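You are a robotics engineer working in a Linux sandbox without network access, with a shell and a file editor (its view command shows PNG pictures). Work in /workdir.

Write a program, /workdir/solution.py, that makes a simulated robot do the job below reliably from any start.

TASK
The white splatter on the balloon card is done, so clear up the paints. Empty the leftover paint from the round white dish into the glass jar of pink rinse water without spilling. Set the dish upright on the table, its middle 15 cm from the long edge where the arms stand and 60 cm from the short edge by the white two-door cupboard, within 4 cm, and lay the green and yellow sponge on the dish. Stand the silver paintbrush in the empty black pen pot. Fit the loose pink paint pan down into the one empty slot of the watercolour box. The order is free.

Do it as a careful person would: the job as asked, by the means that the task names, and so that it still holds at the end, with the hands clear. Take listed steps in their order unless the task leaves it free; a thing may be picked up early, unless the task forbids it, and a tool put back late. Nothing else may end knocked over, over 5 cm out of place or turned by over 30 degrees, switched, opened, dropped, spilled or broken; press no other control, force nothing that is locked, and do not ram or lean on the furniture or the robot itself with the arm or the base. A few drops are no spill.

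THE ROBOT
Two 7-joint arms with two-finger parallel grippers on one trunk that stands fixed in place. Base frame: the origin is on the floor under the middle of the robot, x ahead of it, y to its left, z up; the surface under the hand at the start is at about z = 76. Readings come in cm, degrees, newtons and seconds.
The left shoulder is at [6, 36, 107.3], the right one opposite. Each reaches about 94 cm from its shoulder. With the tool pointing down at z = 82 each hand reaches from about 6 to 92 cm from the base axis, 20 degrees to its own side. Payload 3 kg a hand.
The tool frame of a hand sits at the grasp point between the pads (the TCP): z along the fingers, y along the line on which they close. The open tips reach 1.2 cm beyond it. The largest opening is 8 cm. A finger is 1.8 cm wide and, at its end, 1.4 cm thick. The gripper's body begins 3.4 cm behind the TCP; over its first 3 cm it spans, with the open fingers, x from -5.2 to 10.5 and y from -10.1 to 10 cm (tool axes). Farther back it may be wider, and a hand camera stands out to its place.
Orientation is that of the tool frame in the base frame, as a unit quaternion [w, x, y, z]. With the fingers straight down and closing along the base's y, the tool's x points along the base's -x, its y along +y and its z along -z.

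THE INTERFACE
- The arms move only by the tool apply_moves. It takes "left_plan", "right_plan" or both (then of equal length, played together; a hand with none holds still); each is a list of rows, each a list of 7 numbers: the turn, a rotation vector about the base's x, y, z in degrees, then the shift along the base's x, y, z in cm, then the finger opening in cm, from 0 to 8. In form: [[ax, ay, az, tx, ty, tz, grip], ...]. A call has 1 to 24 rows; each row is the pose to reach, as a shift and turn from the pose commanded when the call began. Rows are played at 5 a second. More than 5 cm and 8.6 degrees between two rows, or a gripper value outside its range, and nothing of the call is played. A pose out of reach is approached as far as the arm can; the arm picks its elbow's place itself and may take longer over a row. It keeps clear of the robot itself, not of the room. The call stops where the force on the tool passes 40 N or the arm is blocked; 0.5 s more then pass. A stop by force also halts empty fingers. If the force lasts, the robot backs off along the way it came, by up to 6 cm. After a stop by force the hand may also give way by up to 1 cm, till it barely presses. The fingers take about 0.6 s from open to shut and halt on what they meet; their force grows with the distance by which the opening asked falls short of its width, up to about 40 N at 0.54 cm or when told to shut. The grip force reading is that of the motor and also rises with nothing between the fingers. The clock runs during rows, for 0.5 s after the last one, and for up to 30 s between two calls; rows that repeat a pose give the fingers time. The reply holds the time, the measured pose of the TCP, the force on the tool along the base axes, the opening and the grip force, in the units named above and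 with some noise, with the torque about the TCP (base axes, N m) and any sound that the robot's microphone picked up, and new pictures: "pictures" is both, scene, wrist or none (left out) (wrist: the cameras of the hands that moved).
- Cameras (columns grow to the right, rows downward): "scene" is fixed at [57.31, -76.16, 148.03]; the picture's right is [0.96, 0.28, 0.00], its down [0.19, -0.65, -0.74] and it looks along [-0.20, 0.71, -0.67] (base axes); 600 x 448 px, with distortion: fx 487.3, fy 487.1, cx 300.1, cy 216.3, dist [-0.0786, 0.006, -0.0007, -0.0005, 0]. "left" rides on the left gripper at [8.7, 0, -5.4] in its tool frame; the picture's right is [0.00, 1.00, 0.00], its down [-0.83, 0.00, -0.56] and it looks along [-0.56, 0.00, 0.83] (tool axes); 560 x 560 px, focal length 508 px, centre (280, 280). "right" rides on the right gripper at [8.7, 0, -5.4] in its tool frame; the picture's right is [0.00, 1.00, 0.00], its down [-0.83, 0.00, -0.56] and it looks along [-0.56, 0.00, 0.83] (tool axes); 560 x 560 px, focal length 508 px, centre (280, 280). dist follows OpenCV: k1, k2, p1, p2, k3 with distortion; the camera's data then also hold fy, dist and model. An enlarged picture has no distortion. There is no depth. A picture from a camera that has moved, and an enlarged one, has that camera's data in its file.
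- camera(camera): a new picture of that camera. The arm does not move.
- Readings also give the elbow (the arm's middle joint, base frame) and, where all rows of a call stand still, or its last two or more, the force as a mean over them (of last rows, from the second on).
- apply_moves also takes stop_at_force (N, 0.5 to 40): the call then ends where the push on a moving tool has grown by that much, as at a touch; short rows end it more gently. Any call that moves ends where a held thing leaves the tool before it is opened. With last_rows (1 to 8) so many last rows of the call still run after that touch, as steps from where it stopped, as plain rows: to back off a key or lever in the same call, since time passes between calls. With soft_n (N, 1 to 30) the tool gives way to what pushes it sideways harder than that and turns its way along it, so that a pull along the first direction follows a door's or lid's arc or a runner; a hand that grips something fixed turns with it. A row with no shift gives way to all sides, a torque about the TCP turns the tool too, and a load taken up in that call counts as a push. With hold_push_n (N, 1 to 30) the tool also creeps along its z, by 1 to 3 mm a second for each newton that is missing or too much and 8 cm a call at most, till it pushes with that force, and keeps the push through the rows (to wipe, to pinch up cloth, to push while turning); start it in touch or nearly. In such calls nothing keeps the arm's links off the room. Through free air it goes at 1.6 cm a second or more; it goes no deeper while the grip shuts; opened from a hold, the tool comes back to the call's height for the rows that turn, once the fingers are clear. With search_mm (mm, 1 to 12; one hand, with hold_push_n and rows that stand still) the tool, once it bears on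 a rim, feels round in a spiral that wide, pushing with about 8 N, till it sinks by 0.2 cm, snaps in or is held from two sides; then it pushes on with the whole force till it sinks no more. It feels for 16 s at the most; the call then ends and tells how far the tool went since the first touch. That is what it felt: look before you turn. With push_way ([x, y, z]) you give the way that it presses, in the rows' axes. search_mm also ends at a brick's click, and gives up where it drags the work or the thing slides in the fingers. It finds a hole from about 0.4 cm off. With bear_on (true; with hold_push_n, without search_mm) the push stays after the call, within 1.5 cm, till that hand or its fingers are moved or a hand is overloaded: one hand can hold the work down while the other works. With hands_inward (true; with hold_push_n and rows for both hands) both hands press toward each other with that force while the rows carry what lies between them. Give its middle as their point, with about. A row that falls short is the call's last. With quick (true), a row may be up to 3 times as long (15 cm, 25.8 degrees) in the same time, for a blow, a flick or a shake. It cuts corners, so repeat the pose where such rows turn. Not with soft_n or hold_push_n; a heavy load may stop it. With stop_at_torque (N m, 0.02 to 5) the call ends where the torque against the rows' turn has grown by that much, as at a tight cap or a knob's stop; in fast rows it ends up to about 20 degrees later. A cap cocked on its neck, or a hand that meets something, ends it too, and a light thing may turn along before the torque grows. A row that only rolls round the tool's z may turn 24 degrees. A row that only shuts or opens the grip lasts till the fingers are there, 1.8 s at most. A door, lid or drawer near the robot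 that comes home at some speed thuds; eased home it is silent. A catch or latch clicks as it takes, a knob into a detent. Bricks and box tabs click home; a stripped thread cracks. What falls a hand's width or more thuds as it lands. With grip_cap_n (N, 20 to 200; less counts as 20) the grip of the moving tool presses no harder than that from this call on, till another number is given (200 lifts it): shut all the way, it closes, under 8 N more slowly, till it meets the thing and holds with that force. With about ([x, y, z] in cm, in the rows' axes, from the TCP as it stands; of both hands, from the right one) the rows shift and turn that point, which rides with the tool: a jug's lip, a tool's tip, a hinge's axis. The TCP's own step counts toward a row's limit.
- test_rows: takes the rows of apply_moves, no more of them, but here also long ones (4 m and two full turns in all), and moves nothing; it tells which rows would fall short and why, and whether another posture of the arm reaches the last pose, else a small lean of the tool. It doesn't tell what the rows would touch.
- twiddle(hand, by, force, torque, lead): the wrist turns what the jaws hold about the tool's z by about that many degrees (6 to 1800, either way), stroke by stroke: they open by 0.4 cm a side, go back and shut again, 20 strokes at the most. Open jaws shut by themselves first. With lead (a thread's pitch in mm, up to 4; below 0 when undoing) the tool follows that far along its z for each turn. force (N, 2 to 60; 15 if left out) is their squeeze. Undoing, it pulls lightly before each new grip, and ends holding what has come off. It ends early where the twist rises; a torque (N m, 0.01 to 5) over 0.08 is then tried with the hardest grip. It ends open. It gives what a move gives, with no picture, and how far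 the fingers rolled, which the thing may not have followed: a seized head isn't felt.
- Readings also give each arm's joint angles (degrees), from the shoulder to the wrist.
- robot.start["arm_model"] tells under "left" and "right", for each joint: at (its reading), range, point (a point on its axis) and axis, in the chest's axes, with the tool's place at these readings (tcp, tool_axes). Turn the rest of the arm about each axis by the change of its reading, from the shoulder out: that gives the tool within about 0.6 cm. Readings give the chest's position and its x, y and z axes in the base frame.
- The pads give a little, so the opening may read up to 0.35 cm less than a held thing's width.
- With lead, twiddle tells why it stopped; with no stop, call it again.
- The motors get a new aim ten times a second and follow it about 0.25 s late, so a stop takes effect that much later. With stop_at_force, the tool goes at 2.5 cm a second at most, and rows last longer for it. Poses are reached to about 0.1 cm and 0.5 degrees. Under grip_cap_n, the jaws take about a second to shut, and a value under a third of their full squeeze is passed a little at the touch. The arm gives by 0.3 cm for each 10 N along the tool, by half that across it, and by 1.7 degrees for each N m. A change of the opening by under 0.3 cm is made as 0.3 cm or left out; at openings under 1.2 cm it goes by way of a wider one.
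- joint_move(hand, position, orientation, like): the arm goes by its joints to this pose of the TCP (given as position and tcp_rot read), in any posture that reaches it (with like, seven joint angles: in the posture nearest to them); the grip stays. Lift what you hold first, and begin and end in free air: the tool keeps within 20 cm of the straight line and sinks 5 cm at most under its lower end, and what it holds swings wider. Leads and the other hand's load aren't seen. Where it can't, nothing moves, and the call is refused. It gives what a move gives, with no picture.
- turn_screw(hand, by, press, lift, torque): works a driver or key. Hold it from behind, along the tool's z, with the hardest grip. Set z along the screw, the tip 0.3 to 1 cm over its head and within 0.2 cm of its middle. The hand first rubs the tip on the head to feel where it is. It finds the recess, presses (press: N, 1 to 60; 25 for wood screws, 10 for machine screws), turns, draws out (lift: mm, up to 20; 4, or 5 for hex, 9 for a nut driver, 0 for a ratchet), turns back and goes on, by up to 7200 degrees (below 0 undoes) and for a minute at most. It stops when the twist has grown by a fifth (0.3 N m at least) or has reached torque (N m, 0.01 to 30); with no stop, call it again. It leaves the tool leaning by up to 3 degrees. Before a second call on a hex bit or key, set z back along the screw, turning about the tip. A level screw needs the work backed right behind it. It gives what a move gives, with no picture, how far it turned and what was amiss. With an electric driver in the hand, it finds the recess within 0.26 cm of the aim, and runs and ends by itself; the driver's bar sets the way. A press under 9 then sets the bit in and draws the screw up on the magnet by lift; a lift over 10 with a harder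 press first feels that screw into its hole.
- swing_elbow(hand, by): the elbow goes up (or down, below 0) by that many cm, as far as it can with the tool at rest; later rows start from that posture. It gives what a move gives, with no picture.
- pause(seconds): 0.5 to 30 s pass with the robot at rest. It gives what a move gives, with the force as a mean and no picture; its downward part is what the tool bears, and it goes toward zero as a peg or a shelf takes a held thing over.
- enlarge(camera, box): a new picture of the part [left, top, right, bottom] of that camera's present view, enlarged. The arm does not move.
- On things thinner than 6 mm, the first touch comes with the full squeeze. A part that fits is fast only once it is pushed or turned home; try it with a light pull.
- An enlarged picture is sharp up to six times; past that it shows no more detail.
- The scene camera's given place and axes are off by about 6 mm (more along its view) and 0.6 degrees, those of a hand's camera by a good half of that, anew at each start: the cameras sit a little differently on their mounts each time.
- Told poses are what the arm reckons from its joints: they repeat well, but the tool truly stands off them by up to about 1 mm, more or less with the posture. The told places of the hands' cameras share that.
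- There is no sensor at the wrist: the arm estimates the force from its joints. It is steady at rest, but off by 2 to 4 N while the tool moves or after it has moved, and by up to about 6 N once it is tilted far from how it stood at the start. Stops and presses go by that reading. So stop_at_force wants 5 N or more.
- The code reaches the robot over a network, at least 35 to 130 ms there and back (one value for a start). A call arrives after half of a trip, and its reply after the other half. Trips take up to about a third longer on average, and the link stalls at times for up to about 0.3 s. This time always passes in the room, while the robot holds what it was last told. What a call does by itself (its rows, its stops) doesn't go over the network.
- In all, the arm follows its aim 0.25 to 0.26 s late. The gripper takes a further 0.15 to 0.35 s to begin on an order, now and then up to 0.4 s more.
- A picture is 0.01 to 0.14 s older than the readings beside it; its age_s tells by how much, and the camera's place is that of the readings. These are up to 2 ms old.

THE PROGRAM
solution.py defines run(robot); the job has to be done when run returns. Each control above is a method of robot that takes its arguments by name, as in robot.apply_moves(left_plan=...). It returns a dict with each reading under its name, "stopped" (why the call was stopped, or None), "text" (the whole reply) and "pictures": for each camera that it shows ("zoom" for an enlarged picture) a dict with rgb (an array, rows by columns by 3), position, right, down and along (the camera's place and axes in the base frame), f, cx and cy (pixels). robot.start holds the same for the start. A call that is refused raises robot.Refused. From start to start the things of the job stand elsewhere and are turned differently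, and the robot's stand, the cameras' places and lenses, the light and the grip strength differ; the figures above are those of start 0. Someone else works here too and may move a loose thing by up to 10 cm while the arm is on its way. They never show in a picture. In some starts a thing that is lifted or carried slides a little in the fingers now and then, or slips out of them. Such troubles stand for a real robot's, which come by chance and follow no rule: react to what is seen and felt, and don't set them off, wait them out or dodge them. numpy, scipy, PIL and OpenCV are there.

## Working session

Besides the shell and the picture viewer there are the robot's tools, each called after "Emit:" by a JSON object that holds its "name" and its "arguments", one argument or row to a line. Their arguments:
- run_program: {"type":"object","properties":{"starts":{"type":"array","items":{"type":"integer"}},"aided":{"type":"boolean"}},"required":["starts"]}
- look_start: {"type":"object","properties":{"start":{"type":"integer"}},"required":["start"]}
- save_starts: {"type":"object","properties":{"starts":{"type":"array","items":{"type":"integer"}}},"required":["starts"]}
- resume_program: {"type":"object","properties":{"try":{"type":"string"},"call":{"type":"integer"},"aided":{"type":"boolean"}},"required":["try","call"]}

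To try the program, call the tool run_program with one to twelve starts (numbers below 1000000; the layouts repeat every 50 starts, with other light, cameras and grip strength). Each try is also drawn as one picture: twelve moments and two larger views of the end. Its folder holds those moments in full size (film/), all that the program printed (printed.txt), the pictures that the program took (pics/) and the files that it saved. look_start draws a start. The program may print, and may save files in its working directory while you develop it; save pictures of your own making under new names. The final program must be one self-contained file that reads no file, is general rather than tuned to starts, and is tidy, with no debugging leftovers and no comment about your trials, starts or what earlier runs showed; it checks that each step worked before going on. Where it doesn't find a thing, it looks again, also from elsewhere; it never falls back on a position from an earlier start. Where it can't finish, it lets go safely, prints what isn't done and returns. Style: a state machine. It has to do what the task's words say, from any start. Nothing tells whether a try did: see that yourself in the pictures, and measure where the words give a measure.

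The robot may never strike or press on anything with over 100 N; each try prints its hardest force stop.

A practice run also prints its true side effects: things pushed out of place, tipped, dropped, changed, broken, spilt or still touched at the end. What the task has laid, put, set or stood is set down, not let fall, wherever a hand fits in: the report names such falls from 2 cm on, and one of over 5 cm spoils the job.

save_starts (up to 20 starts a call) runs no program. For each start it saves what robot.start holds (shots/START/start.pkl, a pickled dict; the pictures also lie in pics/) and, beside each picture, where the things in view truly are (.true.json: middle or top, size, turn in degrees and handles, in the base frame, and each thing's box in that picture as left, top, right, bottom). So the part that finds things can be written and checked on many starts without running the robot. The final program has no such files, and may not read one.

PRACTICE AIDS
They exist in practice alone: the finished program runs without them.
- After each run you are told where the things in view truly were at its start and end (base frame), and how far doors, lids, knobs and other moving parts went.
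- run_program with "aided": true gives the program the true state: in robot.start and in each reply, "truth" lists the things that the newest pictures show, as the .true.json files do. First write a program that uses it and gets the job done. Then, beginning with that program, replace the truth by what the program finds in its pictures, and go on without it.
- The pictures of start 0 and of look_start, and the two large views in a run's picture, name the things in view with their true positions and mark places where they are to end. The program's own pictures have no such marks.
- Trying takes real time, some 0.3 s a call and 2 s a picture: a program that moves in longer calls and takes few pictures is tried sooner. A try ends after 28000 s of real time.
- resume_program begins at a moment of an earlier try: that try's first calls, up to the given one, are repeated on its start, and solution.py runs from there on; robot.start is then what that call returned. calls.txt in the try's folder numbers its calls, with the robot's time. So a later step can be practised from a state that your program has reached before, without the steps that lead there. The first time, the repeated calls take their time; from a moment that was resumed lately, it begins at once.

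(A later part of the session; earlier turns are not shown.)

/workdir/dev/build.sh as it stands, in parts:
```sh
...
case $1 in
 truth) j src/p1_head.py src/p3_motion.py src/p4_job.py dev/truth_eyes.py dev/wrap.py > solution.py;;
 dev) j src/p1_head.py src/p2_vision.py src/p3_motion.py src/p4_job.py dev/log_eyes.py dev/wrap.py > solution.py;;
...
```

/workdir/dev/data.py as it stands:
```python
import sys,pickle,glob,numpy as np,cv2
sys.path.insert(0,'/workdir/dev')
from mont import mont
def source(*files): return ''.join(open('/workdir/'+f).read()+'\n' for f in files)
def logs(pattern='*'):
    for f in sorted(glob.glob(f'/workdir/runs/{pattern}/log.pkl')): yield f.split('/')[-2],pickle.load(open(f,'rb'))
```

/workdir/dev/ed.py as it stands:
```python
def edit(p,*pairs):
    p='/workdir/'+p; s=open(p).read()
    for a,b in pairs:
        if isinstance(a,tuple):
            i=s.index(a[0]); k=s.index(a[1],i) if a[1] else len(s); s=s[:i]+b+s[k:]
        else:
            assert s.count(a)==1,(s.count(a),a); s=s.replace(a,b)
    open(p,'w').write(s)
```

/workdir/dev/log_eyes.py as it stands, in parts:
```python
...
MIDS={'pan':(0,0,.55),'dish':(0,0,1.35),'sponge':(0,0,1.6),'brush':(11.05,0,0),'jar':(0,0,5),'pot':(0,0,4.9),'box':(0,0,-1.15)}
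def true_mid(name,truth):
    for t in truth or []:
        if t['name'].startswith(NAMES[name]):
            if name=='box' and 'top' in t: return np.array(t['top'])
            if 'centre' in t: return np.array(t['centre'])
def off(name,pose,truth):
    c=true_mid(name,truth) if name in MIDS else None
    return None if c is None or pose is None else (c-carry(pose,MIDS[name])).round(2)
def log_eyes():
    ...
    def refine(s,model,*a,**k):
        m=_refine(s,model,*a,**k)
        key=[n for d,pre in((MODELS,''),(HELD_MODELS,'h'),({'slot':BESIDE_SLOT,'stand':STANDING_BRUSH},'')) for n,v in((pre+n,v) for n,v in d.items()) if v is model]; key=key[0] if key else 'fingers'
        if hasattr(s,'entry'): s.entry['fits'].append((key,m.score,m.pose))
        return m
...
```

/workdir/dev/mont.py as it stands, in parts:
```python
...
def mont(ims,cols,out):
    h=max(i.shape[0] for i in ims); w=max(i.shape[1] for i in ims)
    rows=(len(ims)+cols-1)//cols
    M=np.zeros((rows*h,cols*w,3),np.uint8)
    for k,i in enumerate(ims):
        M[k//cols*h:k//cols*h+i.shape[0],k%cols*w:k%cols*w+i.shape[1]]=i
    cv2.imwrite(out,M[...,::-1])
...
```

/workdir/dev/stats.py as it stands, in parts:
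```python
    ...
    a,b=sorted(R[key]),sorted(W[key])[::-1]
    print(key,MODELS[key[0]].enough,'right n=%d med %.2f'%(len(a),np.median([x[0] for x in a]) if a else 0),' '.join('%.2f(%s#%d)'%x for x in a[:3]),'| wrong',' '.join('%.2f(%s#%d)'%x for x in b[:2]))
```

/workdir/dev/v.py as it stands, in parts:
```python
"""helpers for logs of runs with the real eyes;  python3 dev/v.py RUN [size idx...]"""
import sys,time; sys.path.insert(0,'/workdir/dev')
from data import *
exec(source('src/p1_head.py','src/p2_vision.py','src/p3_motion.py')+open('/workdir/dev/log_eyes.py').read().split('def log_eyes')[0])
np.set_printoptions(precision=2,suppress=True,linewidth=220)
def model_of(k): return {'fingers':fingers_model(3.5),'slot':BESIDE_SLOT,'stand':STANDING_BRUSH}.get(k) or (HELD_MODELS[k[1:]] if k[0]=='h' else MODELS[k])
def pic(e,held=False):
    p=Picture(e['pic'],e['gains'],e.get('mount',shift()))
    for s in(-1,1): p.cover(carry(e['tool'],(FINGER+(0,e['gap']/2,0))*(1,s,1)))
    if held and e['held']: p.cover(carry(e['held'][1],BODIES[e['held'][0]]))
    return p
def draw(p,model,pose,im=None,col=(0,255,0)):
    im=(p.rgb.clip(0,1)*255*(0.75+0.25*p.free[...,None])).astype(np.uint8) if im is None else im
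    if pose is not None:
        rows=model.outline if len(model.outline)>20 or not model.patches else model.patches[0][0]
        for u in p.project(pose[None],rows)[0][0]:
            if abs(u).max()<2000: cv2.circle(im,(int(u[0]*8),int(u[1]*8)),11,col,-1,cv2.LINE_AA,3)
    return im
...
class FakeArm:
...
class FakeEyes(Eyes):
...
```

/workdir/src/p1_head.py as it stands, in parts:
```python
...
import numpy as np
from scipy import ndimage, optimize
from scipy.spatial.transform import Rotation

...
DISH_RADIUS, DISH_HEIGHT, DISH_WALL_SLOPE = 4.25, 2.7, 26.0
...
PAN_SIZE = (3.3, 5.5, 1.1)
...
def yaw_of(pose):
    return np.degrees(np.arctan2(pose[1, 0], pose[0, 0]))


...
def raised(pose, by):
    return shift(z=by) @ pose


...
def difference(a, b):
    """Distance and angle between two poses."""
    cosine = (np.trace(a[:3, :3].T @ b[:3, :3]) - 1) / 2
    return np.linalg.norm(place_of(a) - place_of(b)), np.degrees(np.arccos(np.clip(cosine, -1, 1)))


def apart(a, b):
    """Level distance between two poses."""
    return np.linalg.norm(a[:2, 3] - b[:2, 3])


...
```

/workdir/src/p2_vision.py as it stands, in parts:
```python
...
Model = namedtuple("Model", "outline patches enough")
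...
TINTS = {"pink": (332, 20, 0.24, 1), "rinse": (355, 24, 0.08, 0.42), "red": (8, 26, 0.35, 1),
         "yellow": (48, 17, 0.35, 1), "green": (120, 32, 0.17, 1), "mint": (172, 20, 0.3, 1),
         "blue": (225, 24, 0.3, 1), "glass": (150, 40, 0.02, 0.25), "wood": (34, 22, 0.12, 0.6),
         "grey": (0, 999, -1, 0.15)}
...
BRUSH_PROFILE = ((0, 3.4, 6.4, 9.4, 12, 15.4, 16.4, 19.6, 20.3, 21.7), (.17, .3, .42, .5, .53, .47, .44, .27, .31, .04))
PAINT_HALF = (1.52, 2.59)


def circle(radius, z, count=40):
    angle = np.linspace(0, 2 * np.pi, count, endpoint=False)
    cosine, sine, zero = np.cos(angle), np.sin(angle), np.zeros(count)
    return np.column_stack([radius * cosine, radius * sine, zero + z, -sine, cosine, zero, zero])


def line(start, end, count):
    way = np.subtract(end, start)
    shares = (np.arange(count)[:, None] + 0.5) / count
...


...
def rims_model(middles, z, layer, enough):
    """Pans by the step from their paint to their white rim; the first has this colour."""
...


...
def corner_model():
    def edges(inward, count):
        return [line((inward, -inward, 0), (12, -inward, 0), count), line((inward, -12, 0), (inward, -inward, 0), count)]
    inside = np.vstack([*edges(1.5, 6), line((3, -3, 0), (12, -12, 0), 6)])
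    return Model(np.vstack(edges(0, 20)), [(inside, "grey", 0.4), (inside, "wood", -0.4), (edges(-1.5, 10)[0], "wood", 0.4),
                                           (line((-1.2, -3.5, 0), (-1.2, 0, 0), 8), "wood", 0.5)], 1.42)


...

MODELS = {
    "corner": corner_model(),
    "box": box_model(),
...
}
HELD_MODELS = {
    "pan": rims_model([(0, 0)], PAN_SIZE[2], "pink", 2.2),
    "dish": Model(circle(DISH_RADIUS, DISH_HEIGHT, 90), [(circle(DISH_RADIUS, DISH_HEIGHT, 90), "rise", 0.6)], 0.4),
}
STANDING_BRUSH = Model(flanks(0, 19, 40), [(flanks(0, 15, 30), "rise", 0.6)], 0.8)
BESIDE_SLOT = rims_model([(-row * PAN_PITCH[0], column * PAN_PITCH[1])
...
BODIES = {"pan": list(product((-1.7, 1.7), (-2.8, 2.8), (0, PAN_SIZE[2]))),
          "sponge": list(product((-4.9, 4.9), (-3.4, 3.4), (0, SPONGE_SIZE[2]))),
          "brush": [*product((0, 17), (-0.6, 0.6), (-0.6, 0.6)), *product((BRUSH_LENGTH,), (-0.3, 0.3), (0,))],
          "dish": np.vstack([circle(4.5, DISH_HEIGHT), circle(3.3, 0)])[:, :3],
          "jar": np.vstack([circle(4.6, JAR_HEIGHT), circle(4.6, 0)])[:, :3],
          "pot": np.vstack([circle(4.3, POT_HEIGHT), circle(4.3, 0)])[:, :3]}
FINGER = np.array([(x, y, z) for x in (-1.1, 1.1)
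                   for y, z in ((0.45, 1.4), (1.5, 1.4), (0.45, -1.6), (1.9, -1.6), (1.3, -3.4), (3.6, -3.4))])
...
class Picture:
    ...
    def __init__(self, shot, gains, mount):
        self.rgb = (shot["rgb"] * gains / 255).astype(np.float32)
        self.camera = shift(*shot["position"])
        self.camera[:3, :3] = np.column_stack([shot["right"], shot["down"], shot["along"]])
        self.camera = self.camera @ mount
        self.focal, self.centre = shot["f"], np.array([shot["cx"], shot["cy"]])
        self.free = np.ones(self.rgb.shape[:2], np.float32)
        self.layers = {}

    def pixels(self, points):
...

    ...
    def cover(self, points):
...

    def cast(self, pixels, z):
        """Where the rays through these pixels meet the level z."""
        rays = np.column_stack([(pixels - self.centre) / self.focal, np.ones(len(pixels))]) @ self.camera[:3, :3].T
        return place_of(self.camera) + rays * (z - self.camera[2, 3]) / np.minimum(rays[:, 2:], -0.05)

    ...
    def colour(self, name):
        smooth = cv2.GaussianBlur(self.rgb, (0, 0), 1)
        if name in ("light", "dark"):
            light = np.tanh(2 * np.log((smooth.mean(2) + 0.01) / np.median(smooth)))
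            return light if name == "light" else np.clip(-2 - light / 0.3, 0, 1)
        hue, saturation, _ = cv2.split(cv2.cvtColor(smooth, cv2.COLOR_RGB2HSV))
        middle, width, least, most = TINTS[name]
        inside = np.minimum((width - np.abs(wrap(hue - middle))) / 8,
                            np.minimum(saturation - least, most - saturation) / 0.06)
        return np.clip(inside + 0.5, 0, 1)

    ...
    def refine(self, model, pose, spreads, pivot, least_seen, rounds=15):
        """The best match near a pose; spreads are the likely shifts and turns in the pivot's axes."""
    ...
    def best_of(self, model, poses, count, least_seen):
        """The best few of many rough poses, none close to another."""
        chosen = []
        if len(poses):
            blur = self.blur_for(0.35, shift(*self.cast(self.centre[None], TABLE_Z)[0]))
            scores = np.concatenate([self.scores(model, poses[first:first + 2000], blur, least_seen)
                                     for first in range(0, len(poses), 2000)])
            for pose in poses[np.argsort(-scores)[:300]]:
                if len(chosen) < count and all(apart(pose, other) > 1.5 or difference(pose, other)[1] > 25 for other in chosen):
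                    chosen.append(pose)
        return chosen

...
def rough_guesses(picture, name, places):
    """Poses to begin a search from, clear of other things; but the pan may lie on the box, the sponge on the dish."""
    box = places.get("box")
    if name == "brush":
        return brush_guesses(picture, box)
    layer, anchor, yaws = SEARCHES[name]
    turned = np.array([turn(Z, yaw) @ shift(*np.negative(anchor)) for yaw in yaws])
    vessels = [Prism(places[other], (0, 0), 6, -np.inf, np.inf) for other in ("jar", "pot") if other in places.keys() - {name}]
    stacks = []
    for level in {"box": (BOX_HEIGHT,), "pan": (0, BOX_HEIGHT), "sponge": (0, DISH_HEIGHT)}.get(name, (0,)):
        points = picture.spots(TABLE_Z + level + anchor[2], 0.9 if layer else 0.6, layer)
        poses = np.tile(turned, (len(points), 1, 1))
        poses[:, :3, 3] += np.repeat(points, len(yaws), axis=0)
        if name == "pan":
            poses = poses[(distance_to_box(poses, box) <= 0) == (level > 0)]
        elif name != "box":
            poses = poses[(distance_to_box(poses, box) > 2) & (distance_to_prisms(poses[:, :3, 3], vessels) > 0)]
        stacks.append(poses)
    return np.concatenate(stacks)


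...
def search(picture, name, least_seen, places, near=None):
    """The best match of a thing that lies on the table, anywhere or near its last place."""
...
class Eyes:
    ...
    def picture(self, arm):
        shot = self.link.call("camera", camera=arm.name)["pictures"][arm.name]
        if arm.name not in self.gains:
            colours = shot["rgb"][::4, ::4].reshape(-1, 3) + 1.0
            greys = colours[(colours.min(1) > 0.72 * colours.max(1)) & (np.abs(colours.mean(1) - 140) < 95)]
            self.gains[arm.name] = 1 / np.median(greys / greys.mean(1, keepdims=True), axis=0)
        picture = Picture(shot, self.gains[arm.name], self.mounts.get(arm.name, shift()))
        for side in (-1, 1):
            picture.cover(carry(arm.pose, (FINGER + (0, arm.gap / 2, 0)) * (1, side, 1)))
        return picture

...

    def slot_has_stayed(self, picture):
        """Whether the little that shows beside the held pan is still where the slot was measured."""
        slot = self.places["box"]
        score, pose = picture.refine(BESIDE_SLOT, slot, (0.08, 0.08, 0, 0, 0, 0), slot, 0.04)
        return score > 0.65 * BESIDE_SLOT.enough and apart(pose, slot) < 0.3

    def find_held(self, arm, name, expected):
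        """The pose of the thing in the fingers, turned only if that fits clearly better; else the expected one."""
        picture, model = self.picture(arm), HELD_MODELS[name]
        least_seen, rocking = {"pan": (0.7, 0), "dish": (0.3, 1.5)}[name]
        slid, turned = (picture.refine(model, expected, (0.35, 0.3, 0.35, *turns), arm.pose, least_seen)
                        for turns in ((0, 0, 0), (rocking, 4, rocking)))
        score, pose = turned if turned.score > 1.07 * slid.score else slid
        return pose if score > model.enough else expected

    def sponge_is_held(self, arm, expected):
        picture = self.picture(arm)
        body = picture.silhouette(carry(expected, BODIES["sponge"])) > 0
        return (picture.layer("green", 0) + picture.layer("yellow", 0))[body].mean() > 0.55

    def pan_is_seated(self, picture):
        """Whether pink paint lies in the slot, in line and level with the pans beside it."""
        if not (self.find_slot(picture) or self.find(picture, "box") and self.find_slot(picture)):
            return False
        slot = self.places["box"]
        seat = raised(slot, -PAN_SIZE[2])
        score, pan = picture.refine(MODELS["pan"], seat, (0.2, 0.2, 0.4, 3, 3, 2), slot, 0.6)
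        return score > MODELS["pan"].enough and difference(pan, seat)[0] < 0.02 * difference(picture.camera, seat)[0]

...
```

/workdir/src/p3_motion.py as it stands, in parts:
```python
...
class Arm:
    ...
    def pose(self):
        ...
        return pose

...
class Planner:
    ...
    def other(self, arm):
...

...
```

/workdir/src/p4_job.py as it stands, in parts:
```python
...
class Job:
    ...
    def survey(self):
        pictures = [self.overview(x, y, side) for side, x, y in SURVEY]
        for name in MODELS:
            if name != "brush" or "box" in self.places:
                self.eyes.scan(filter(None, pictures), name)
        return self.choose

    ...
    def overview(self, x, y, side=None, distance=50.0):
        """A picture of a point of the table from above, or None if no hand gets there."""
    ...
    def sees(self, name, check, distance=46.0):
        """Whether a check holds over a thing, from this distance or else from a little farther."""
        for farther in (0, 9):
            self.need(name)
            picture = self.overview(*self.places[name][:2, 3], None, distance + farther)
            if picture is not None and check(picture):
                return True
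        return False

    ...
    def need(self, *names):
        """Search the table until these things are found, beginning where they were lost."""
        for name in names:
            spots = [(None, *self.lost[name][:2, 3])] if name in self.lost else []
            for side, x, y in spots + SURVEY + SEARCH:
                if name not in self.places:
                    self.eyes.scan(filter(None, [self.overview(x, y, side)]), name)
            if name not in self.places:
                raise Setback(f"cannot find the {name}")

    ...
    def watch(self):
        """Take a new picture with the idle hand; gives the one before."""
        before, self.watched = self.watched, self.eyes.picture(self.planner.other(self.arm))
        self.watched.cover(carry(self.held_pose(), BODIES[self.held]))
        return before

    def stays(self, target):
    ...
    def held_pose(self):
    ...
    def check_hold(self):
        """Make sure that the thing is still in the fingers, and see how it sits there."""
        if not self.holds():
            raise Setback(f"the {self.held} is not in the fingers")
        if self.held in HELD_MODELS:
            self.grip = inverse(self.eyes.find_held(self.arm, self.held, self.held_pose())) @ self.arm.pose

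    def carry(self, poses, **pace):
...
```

```bash
cd /workdir && export OMP_NUM_THREADS=1 OPENBLAS_NUM_THREADS=1 && cat > dev/t2.py <<'E'
from ed import edit
edit('src/p2_vision.py',
(('HELD_MODELS = {','STANDING_BRUSH ='),'''HELD_PAN = rims_model([(0, 0)], PAN_SIZE[2], "pink", 2.2)
'''),
('''PAINT_HALF = (1.52, 2.59)
''','''# The dish's outer radius at heights from its foot.
DISH_PROFILE = ((0, 0.3, 0.8, 1.4, 2, DISH_HEIGHT), (2.5, 2.97, 3.32, 3.77, 4.05, DISH_RADIUS))
PAINT_HALF = (1.52, 2.59)
'''),
('''MODELS = {
    "corner"''','''def held_dish_model(picture, pose):
    """The dish's rim, and the silhouette of its belly as it shows at this pose."""
    rim = circle(DISH_RADIUS, DISH_HEIGHT, 120)
    wall = np.vstack([circle(np.interp(z, *DISH_PROFILE), z, 120) for z in np.linspace(0, DISH_HEIGHT, 28)])
    hull = wall[cv2.convexHull(picture.pixels(carry(pose, wall[:, :3])).astype(np.float32), returnPoints=False)[:, 0]]
    return Model(np.vstack([rim, circle(DISH_RADIUS - 0.25, DISH_HEIGHT, 60)]),
                 [(rim, "rise", 0.3), (hull[hull[:, 2] < DISH_HEIGHT], "edges", 0.7)], 0.45)


MODELS = {
    "corner"'''),
(('        picture, model = self.picture(arm), HELD_MODELS[name]','        score, pose = turned if'),
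'''        picture = self.picture(arm)
        model, least_seen, sideways, rocking = ((HELD_PAN, 0.7, 0.3, 0) if name == "pan"
                                                else (held_dish_model(picture, expected), 0.3, 0.04, 1))
        slid, turned = (picture.refine(model, expected, (0.35, sideways, 0.35, *turns), arm.pose, least_seen)
                        for turns in ((0, 0, 0), (rocking, 4, rocking)))
'''),
('''self.rgb = (shot["rgb"] * gains / 255).astype(np.float32)''','''self.rgb = np.minimum(shot["rgb"] * gains / gains.min() / 255, 1).astype(np.float32)'''),
(('        hue, saturation, _ = cv2.split','        inside = np.minimum('),'''        hue, saturation, value = cv2.split(cv2.cvtColor(smooth, cv2.COLOR_RGB2HSV))
        middle, width, least, most = TINTS[name]
        if name == "pink":
            glare = np.clip((value - 0.92) / 0.06, 0, 1)      # washes pink out to a pale magenta
            middle, width, least = middle - 10 * glare, width + 10 * glare, least - 0.15 * glare
'''),
)
edit('src/p4_job.py',('if self.held in HELD_MODELS:','if self.held in ("pan", "dish"):'))
edit('dev/log_eyes.py',("((MODELS,''),(HELD_MODELS,'h'),({'slot'","((MODELS,''),({'hpan':HELD_PAN,'slot'"),("key=key[0] if key else 'fingers'","key=key[0] if key else 'hdish' if model.enough==.45 else 'fingers'"))
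edit('dev/v.py',("'stand':STANDING_BRUSH}.get(k) or (HELD_MODELS[k[1:]] if k[0]=='h' else MODELS[k])","'stand':STANDING_BRUSH,'hpan':HELD_PAN,'hdish':MODELS['dish']}.get(k) or MODELS[k]"))
E
python3 dev/t2.py; cut -c1-400 runs/022_start22/printed.txt | head -5;  python3 dev/v.py 022_start22 420 1 2 3 5 6 19 20 21 22
```

```text
[cam 1.19 [-0.2  0.1 -0.1]] [cam 1.09 [-0.   0.4 -0.7]] [no sponge #6] @27:take_pan pan: the pan is not where it was seen
@53:fit_pan [rel [-0.01  0.04  0.01]] @70:take_dish [no sponge #19] [no sponge #20] [no sponge #21] @107:pour @131:set_dish @146:take_sponge @157:lay_sponge @173:take_brush @194:stand_brush @210:inspect @235:park calls 239 wall 653 cpu 59
```

View /workdir/view/a.png

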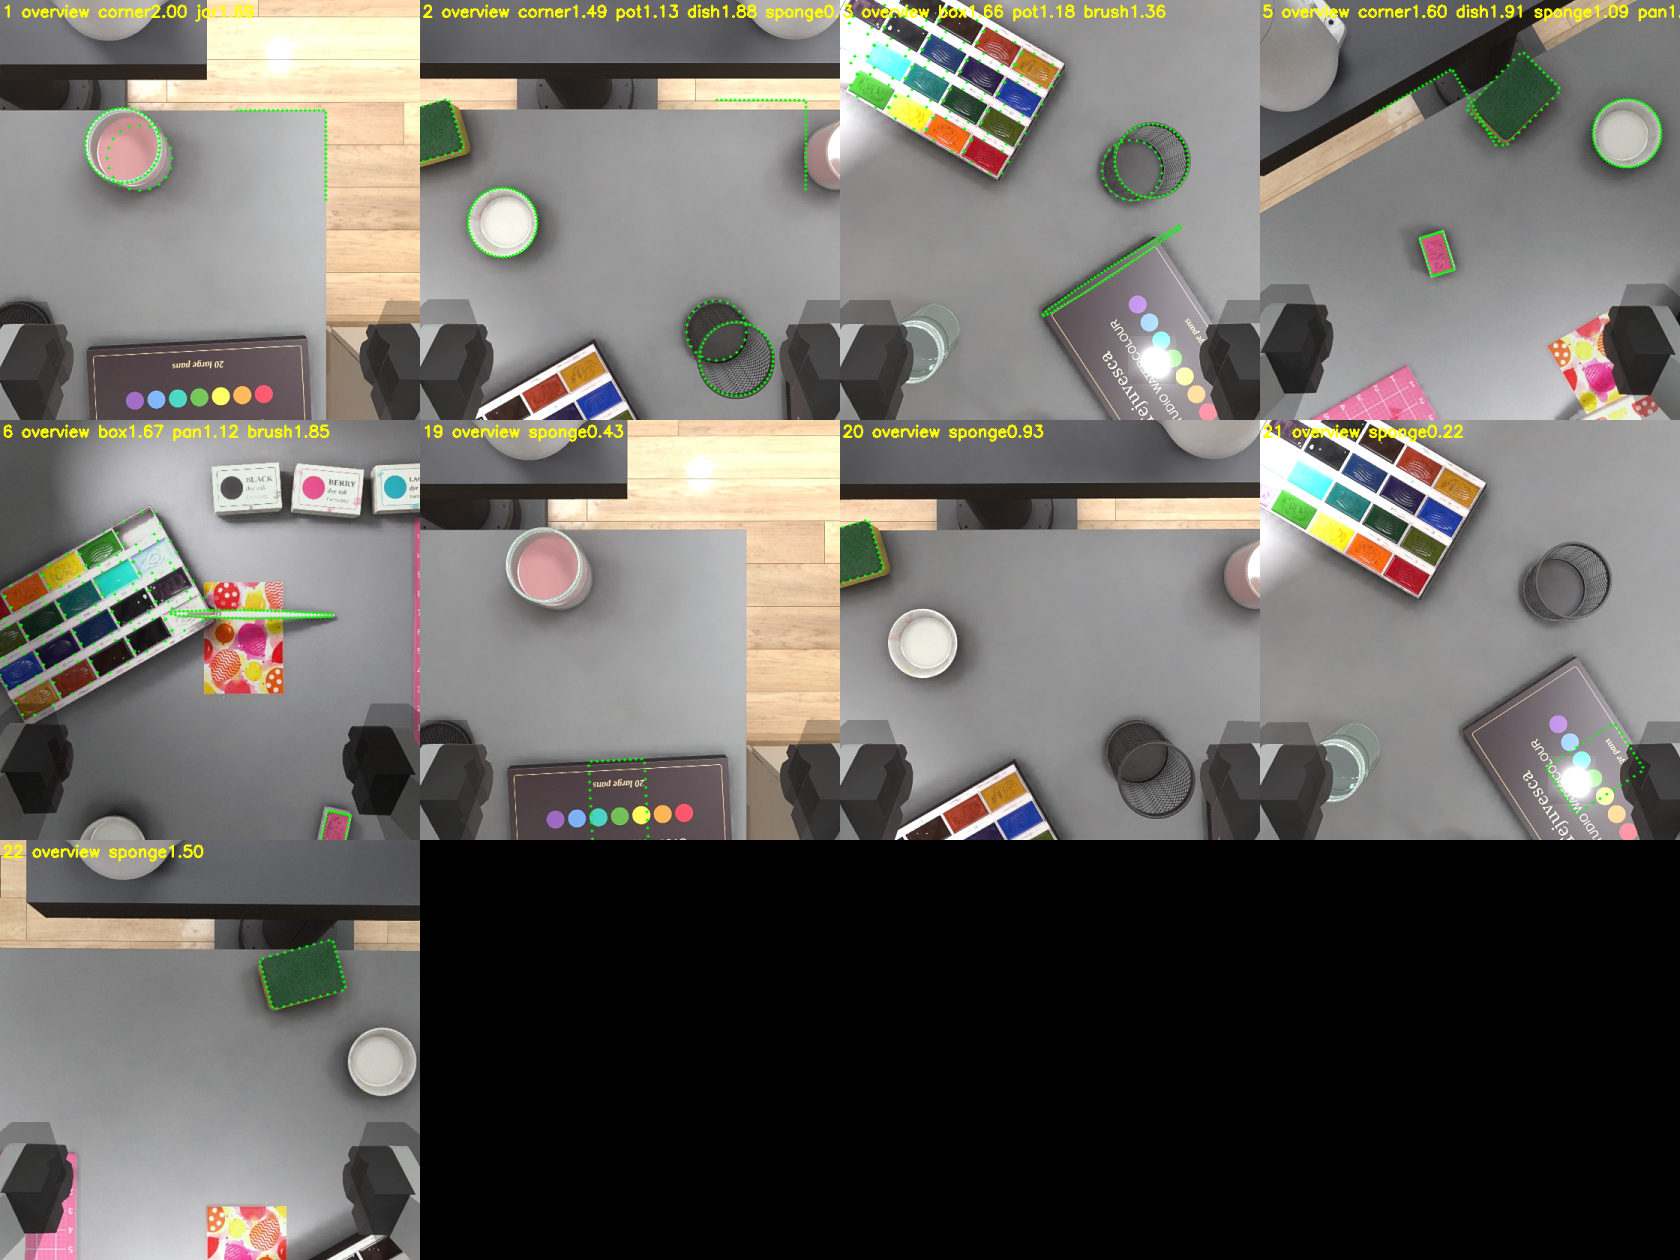

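```bash
cd /workdir && export OMP_NUM_THREADS=1 OPENBLAS_NUM_THREADS=1 && python3 dev/stats.py '02[0-2]*' | cut -c1-220; cat > dev/t1.py <<'E'
from v import *
P=[];W=[]
for r,L in logs('02[0-2]*'):
    t=[np.array(t['top']) for q in L[:5] for t in q['truth'] or [] if t['name']=='craft table']
    c=t[0][:2]+(-44,85); P.append(c)
    W+=[(round(s,2),*p[:2,3].round(),round(yaw_of(p),1),r,i) for i,e in enumerate(L) for k,s,p in e['fits'] if k=='corner' and s>1.2 and np.linalg.norm(c-p[:2,3])>2.5]
print(np.min(P,0),np.max(P,0)); 
for w in sorted(W)[::-1][:8]+sorted(w for w in W if w[2]>45)[::-1][:8]: print(*w)
E
python3 dev/t1.py
```

```text
('box', 'over') 1.1 right n=55 med 1.65 1.22(0s6#2) 1.26(0s0#2) 1.26(0s7#2) | wrong 1.25(1s0#6) 1.24(1s17#6)
('brush', 'look') 1.33 right n=86 med 1.71 1.22(0s0#170) 1.29(0s0#172) 1.49(0s0#135) | wrong 1.77(0s4#42) 1.62(0s0#164)
('brush', 'over') 1.33 right n=44 med 1.88 1.15(1s12#5) 1.20(2s26#5) 1.23(1s10#5) | wrong 1.58(0s0#168) 1.58(0s0#143)
('corner', 'over') 1.42 right n=28 med 1.98 1.77(2s27#1) 1.84(1s14#1) 1.86(0s8#0) | wrong 1.67(2s28#1) 1.63(2s21#1)
('dish', 'look') 1.35 right n=56 med 1.68 1.47(0s6#22) 1.47(1s14#18) 1.50(2s20#17) | wrong 0.59(2s25#17) 0.57(0s8#15)
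('dish', 'look+sponge') 1.35 right n=28 med 1.70 1.57(0s7#35) 1.58(2s21#37) 1.62(0s1#39) | wrong 0.50(2s25#37) 0.47(1s0#37)
('dish', 'over') 1.35 right n=83 med 1.90 1.21(0s2#4) 1.23(2s23#5) 1.36(0s1#4) | wrong 1.04(2s27#3) 0.91(2s26#3)
('jar', 'look+dish') 0.98 right n=28 med 1.43 1.34(0s2#20) 1.35(0s8#20) 1.36(0s0#112) | wrong 1.01(1s0#22) 0.98(0s6#26)
('jar', 'over') 0.98 right n=55 med 1.57 0.68(1s19#1) 0.72(0s8#2) 0.74(0s2#2) | wrong 0.99(1s12#2) 0.98(2s28#3)
('pan', 'look') 1.08 right n=75 med 1.59 1.06(2s27#7) 1.17(2s27#15) 1.31(2s27#14) | wrong 1.10(2s26#7) 0.88(2s25#7)
('pan', 'over') 1.08 right n=89 med 1.53 0.52(2s27#90) 0.54(2s27#89) 0.67(2s27#32) | wrong 1.10(2s26#3) 0.97(2s18#6)
('pot', 'look+brush') 0.75 right n=27 med 1.17 1.06(2s28#45) 1.08(0s7#43) 1.09(0s11#43) | wrong 0.67(0s6#49) 0.64(2s24#45)
('pot', 'over') 0.75 right n=77 med 1.03 0.52(2s27#1) 0.53(0s7#1) 0.54(2s27#2) | wrong 0.97(1s16#3) 0.71(2s21#2)
('sponge', 'lay_') 0.92 right n=28 med 1.36 1.31(2s18#41) 1.31(2s20#41) 1.31(2s21#41) | wrong 0.79(2s28#41) 0.77(0s8#39)
('sponge', 'look') 0.92 right n=56 med 1.30 1.11(1s13#33) 1.17(0s1#35) 1.17(1s15#33) | wrong 1.18(2s29#35) 1.18(2s20#33)
('sponge', 'over') 0.92 right n=69 med 1.48 0.26(1s19#2) 0.42(1s15#6) 0.46(2s21#6) | wrong 0.86(0s7#4) 0.70(2s22#20)
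[18. 55.] [28. 70.]
1.67 19.0 39.0 -0.1 022_start28 1
1.63 14.0 65.0 0.1 022_start21 1
1.61 19.0 17.0 -0.0 022_start28 2
1.6 19.0 39.0 0.0 020_start4 0
1.6 19.0 -17.0 0.0 022_start22 5
1.58 19.0 39.0 0.2 022_start29 1
1.56 15.0 70.0 -0.2 021_start12 1
1.56 15.0 65.0 -0.7 022_start25 1
1.63 14.0 65.0 0.1 022_start21 1
1.56 15.0 70.0 -0.2 021_start12 1
1.56 15.0 65.0 -0.7 022_start25 1
1.55 14.0 70.0 0.4 021_start10 1
1.55 14.0 70.0 0.1 022_start23 1
1.55 14.0 65.0 0.1 020_start2 0
1.53 15.0 65.0 0.2 021_start19 1
1.51 48.0 63.0 0.1 020_start0 0
```

```bash
cd /workdir && export OMP_NUM_THREADS=1 OPENBLAS_NUM_THREADS=1 && cat > dev/t2.py <<'E'
from ed import edit
edit('src/p2_vision.py',
('''                if len(chosen) < count and all(apart(pose, other) > 1.5 or difference(pose, other)[1] > 25 for other in chosen):
                    chosen.append(pose)
''','''                gaps = [difference(pose, other) for other in chosen]
                if len(chosen) < count and all(far > 1.5 or angle > 25 for far, angle in gaps):
                    chosen.append(pose)
'''),
('''(line((-1.2, -3.5, 0), (-1.2, 0, 0), 8), "wood", 0.5)], 1.42)''','''(line((-1.2, -3.5, 0), (-1.2, 0, 0), 8), "wood", 0.5)], 1.35)'''),
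('''        stacks.append(poses)
''','''        if name == "sponge" and level and "dish" in places:
            poses = poses[np.linalg.norm(poses[:, :2, 3] - places["dish"][:2, 3], axis=1) < 5]
        stacks.append(poses)
'''))
E
python3 dev/t2.py; cat > dev/replay.py <<'E'
"""re-run the searches of logged runs with the present source: python3 dev/replay.py PATTERN name..."""
from v import *
from collections import defaultdict
R=defaultdict(list); W=defaultdict(list)
for r,L in logs(sys.argv[1]):
    tag=r[2:].replace('_start','s')
    for i,e in enumerate(L):
        kinds={f[0] for f in e['fits']}
        for k in sys.argv[2:]:
            if k=='held':
                for n,name,res in e['notes']:
                    if n=='find_held':
                        ey=FakeEyes(None,{}); q=ey.find_held(FakeArm(e),name,e['held'][1]); d=off(name,q,e['truth'])
                        if q is e['held'][1]: print('no held',name,tag,i)
                        elif d is not None: R['held',name].append((-round(np.linalg.norm(d),2),tag,i))
                continue
            if k=='seated':
                for n,name,res in e['notes']:
                    if n=='pan_is_seated':
                        ey=FakeEyes(None,dict(e['places'])); p=pic(e); q=ey.pan_is_seated(p); d=true_mid('pan',e['truth'])
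                        seat=raised(ey.places['box'],-1.1); s=p.refine(MODELS['pan'],seat,(0.2,0.2,0.4,3,3,2),ey.places['box'],.6).score
                        truly=d is not None and abs(d[2]-77.4)<.15
                        (R if truly else W)['seated',''].append((round(s,2),tag,i))
                        if q!=truly: print('seated',q,'truly',truly,tag,i,round(s,2))
                continue
            if k not in kinds and not (i<7 and e['mode']=='overview') or any(n[0]=='pan_is_seated' for n in e['notes']): continue
            near=any(n[0]=='find' and n[1]==k for n in e['notes'])
            places=e['places'] if i>=7 else L[7]['places']
            if not near: places={n:v for n,v in places.items() if n!=k and (i>=7 or list(MODELS).index(n)<list(MODELS).index(k))}
            s,p=search(pic(e,True),k,.6 if near else .9,places,places[k] if near else None)
            if p is None: continue
            t=true_mid(k,e['truth']) if k!='corner' else [np.array(t['top'])+(-44,85,0) for q in L[:5] for t in q['truth'] or [] if t['name']=='craft table'][0]
            d=9 if t is None else np.linalg.norm((t-carry(p,MIDS.get(k,(0,0,0))))[:2+(k=='sponge')])
            (R if d<1.6 else W)[k,('find' if near else 'scan')].append((round(s,2),tag,i))
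for key in sorted(set(R)|set(W)):
    a,b=sorted(R[key]),sorted(W[key])[::-1]
    print(key,'right n=%d med %.2f'%(len(a),np.median([x[0] for x in a]) if a else 0),' '.join('%.2f(%s#%d)'%x for x in a[:6]),'| wrong',' '.join('%.2f(%s#%d)'%x for x in b[:5]))
E
(python3 dev/replay.py '022*' pan sponge > /tmp/a.txt 2>&1 &  python3 dev/replay.py '02[12]*' held seated corner > /tmp/b.txt 2>&1; wait); cat /tmp/a.txt /tmp/b.txt
```

```text
('pan', 'find') right n=29 med 1.60 1.32(2s27#7) 1.34(2s27#14) 1.37(2s27#15) 1.43(2s27#13) 1.45(2s27#16) 1.55(2s21#7) | wrong 
('pan', 'scan') right n=22 med 1.55 0.95(2s25#6) 1.03(2s24#2) 1.12(2s22#6) 1.31(2s27#38) 1.44(2s27#8) 1.45(2s29#6) | wrong 1.09(2s26#3) 0.98(2s18#6) 0.97(2s24#6) 0.95(2s26#6) 0.95(2s23#6)
('sponge', 'find') right n=45 med 1.36 1.17(2s25#33) 1.19(2s24#33) 1.21(2s21#33) 1.23(2s28#33) 1.27(2s22#39) 1.27(2s23#33) | wrong 
('sponge', 'scan') right n=18 med 1.48 0.46(2s21#6) 0.89(2s25#2) 0.93(2s22#2) 0.93(2s22#20) 0.93(2s25#6) 1.46(2s18#5) | wrong 0.54(2s26#2) 0.43(2s26#1) 0.43(2s22#19) 0.43(2s22#1) 0.43(2s18#1)
no held dish 2s24 30
seated False truly True 2s27 30 0.97
seated False truly True 2s27 31 1.06
seated False truly True 2s27 32 1.05
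seated False truly True 2s27 89 0.8
seated False truly True 2s27 90 0.78
('corner', 'scan') right n=20 med 1.99 1.79(2s27#1) 1.85(1s14#1) 1.92(1s13#1) 1.93(2s18#1) 1.96(1s19#1) 1.96(2s20#1) | wrong 1.61(2s28#2) 1.61(2s22#5) 1.56(2s27#2) 1.53(2s20#2) 1.52(2s29#2)
('held', 'dish') right n=79 med -0.17 -1.64(2s24#20) -1.60(2s24#29) -1.44(2s20#30) -0.47(2s27#68) -0.35(1s12#29) -0.34(1s12#20) | wrong 
('held', 'pan') right n=83 med -0.12 -0.32(1s13#9) -0.23(1s17#15) -0.23(2s25#15) -0.22(1s16#13) -0.22(1s16#15) -0.22(2s29#11) | wrong 
('seated', '') right n=46 med 1.46 0.78(2s27#90) 0.80(2s27#89) 0.97(2s27#30) 1.05(2s27#32) 1.06(2s27#31) 1.30(2s22#18) | wrong 
```

```bash
cd /workdir && export OMP_NUM_THREADS=1 OPENBLAS_NUM_THREADS=1 && grep -o "\[stay [^]]*\]\|may have been moved" runs/02[12]*/printed.txt | cut -c6- ; cat > dev/t1.py <<'E'
from v import *
ims=[]
for r,L in logs('02[12]*'):
    for i,e in enumerate(L):
        if e.get('ratio',1)<.62:
            name=[n[1] for n in e['notes'] if n[0]=='has_stayed'][0]
            b=[q for q in L[:i] if q['mode']=='watch'][-1]
            for q in (b,e):
                p=pic(q,True); im=draw(p,None,None); c=p.pixels(carry(e['places'][name],[(0,0,5)]))[0].astype(int)
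                im=cv2.copyMakeBorder(im,100,100,100,100,0)[c[1]:c[1]+200,c[0]:c[0]+200]; im=cv2.resize(im,(280,280))
                cv2.putText(im,f"{r[2:]} {i} {e['ratio']:.2f}",(3,16),0,.5,(255,255,0),1); ims.append(im)
mont(ims[:24],6,'/workdir/view/a.png')
E
python3 dev/t1.py
```

```text
021_start0/printed.txt:[stay pot 0.69 n4061 #48]
021_start13/printed.txt:[stay pot 0.57 n6840 #48]
```

View /workdir/view/a.png

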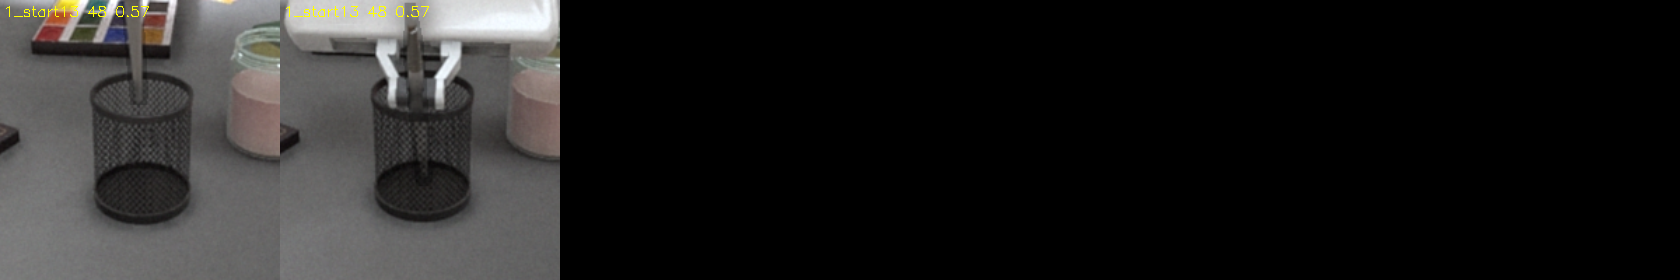

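```bash
cd /workdir && export OMP_NUM_THREADS=1 OPENBLAS_NUM_THREADS=1 && cat > dev/t2.py <<'E'
from ed import edit
edit('src/p2_vision.py',
('''    def cast(self, pixels, z):''','''    def cover_fingers(self, arm):
        for side in (-1, 1):
            self.cover(carry(arm.pose, (FINGER + (0, arm.gap / 2, 0)) * (1, side, 1)))

    def cast(self, pixels, z):'''),
('''        for side in (-1, 1):
            picture.cover(carry(arm.pose, (FINGER + (0, arm.gap / 2, 0)) * (1, side, 1)))
        return picture''','''        picture.cover_fingers(arm)
        return picture'''))
edit('src/p4_job.py',
(('        """Whether a check holds over a thing, from','            if picture is not None and check'),
'''        """Whether a check holds over a thing: at the first look, to the other hand, or from a little farther."""
        for change_hands, farther in ((False, 0), (True, 0), (False, 9)):
            self.need(name)
            side = self.planner.other(self.arm).name if change_hands else None
            picture = self.overview(*self.places[name][:2, 3], side, distance + farther)
'''),
('''            spots = [(None, *self.lost[name][:2, 3])] if name in self.lost else []
''','''            spots = [(side, *self.lost[name][:2, 3]) for side in (None, *self.arms) if name in self.lost]
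'''),
('''        self.watched.cover(carry(self.held_pose(), BODIES[self.held]))
''','''        self.watched.cover(carry(self.held_pose(), BODIES[self.held]))
        self.watched.cover_fingers(self.arm)
'''))
edit('src/p1_head.py',('from scipy import ndimage, optimize\n',''))
E
python3 dev/t2.py; grep -n "ndimage\|optimize" src/*.py dev/log_eyes.py dev/wrap.py; bash dev/build.sh dev; rm -rf runs/022*/pics
```

```text
1677 solution.py
```

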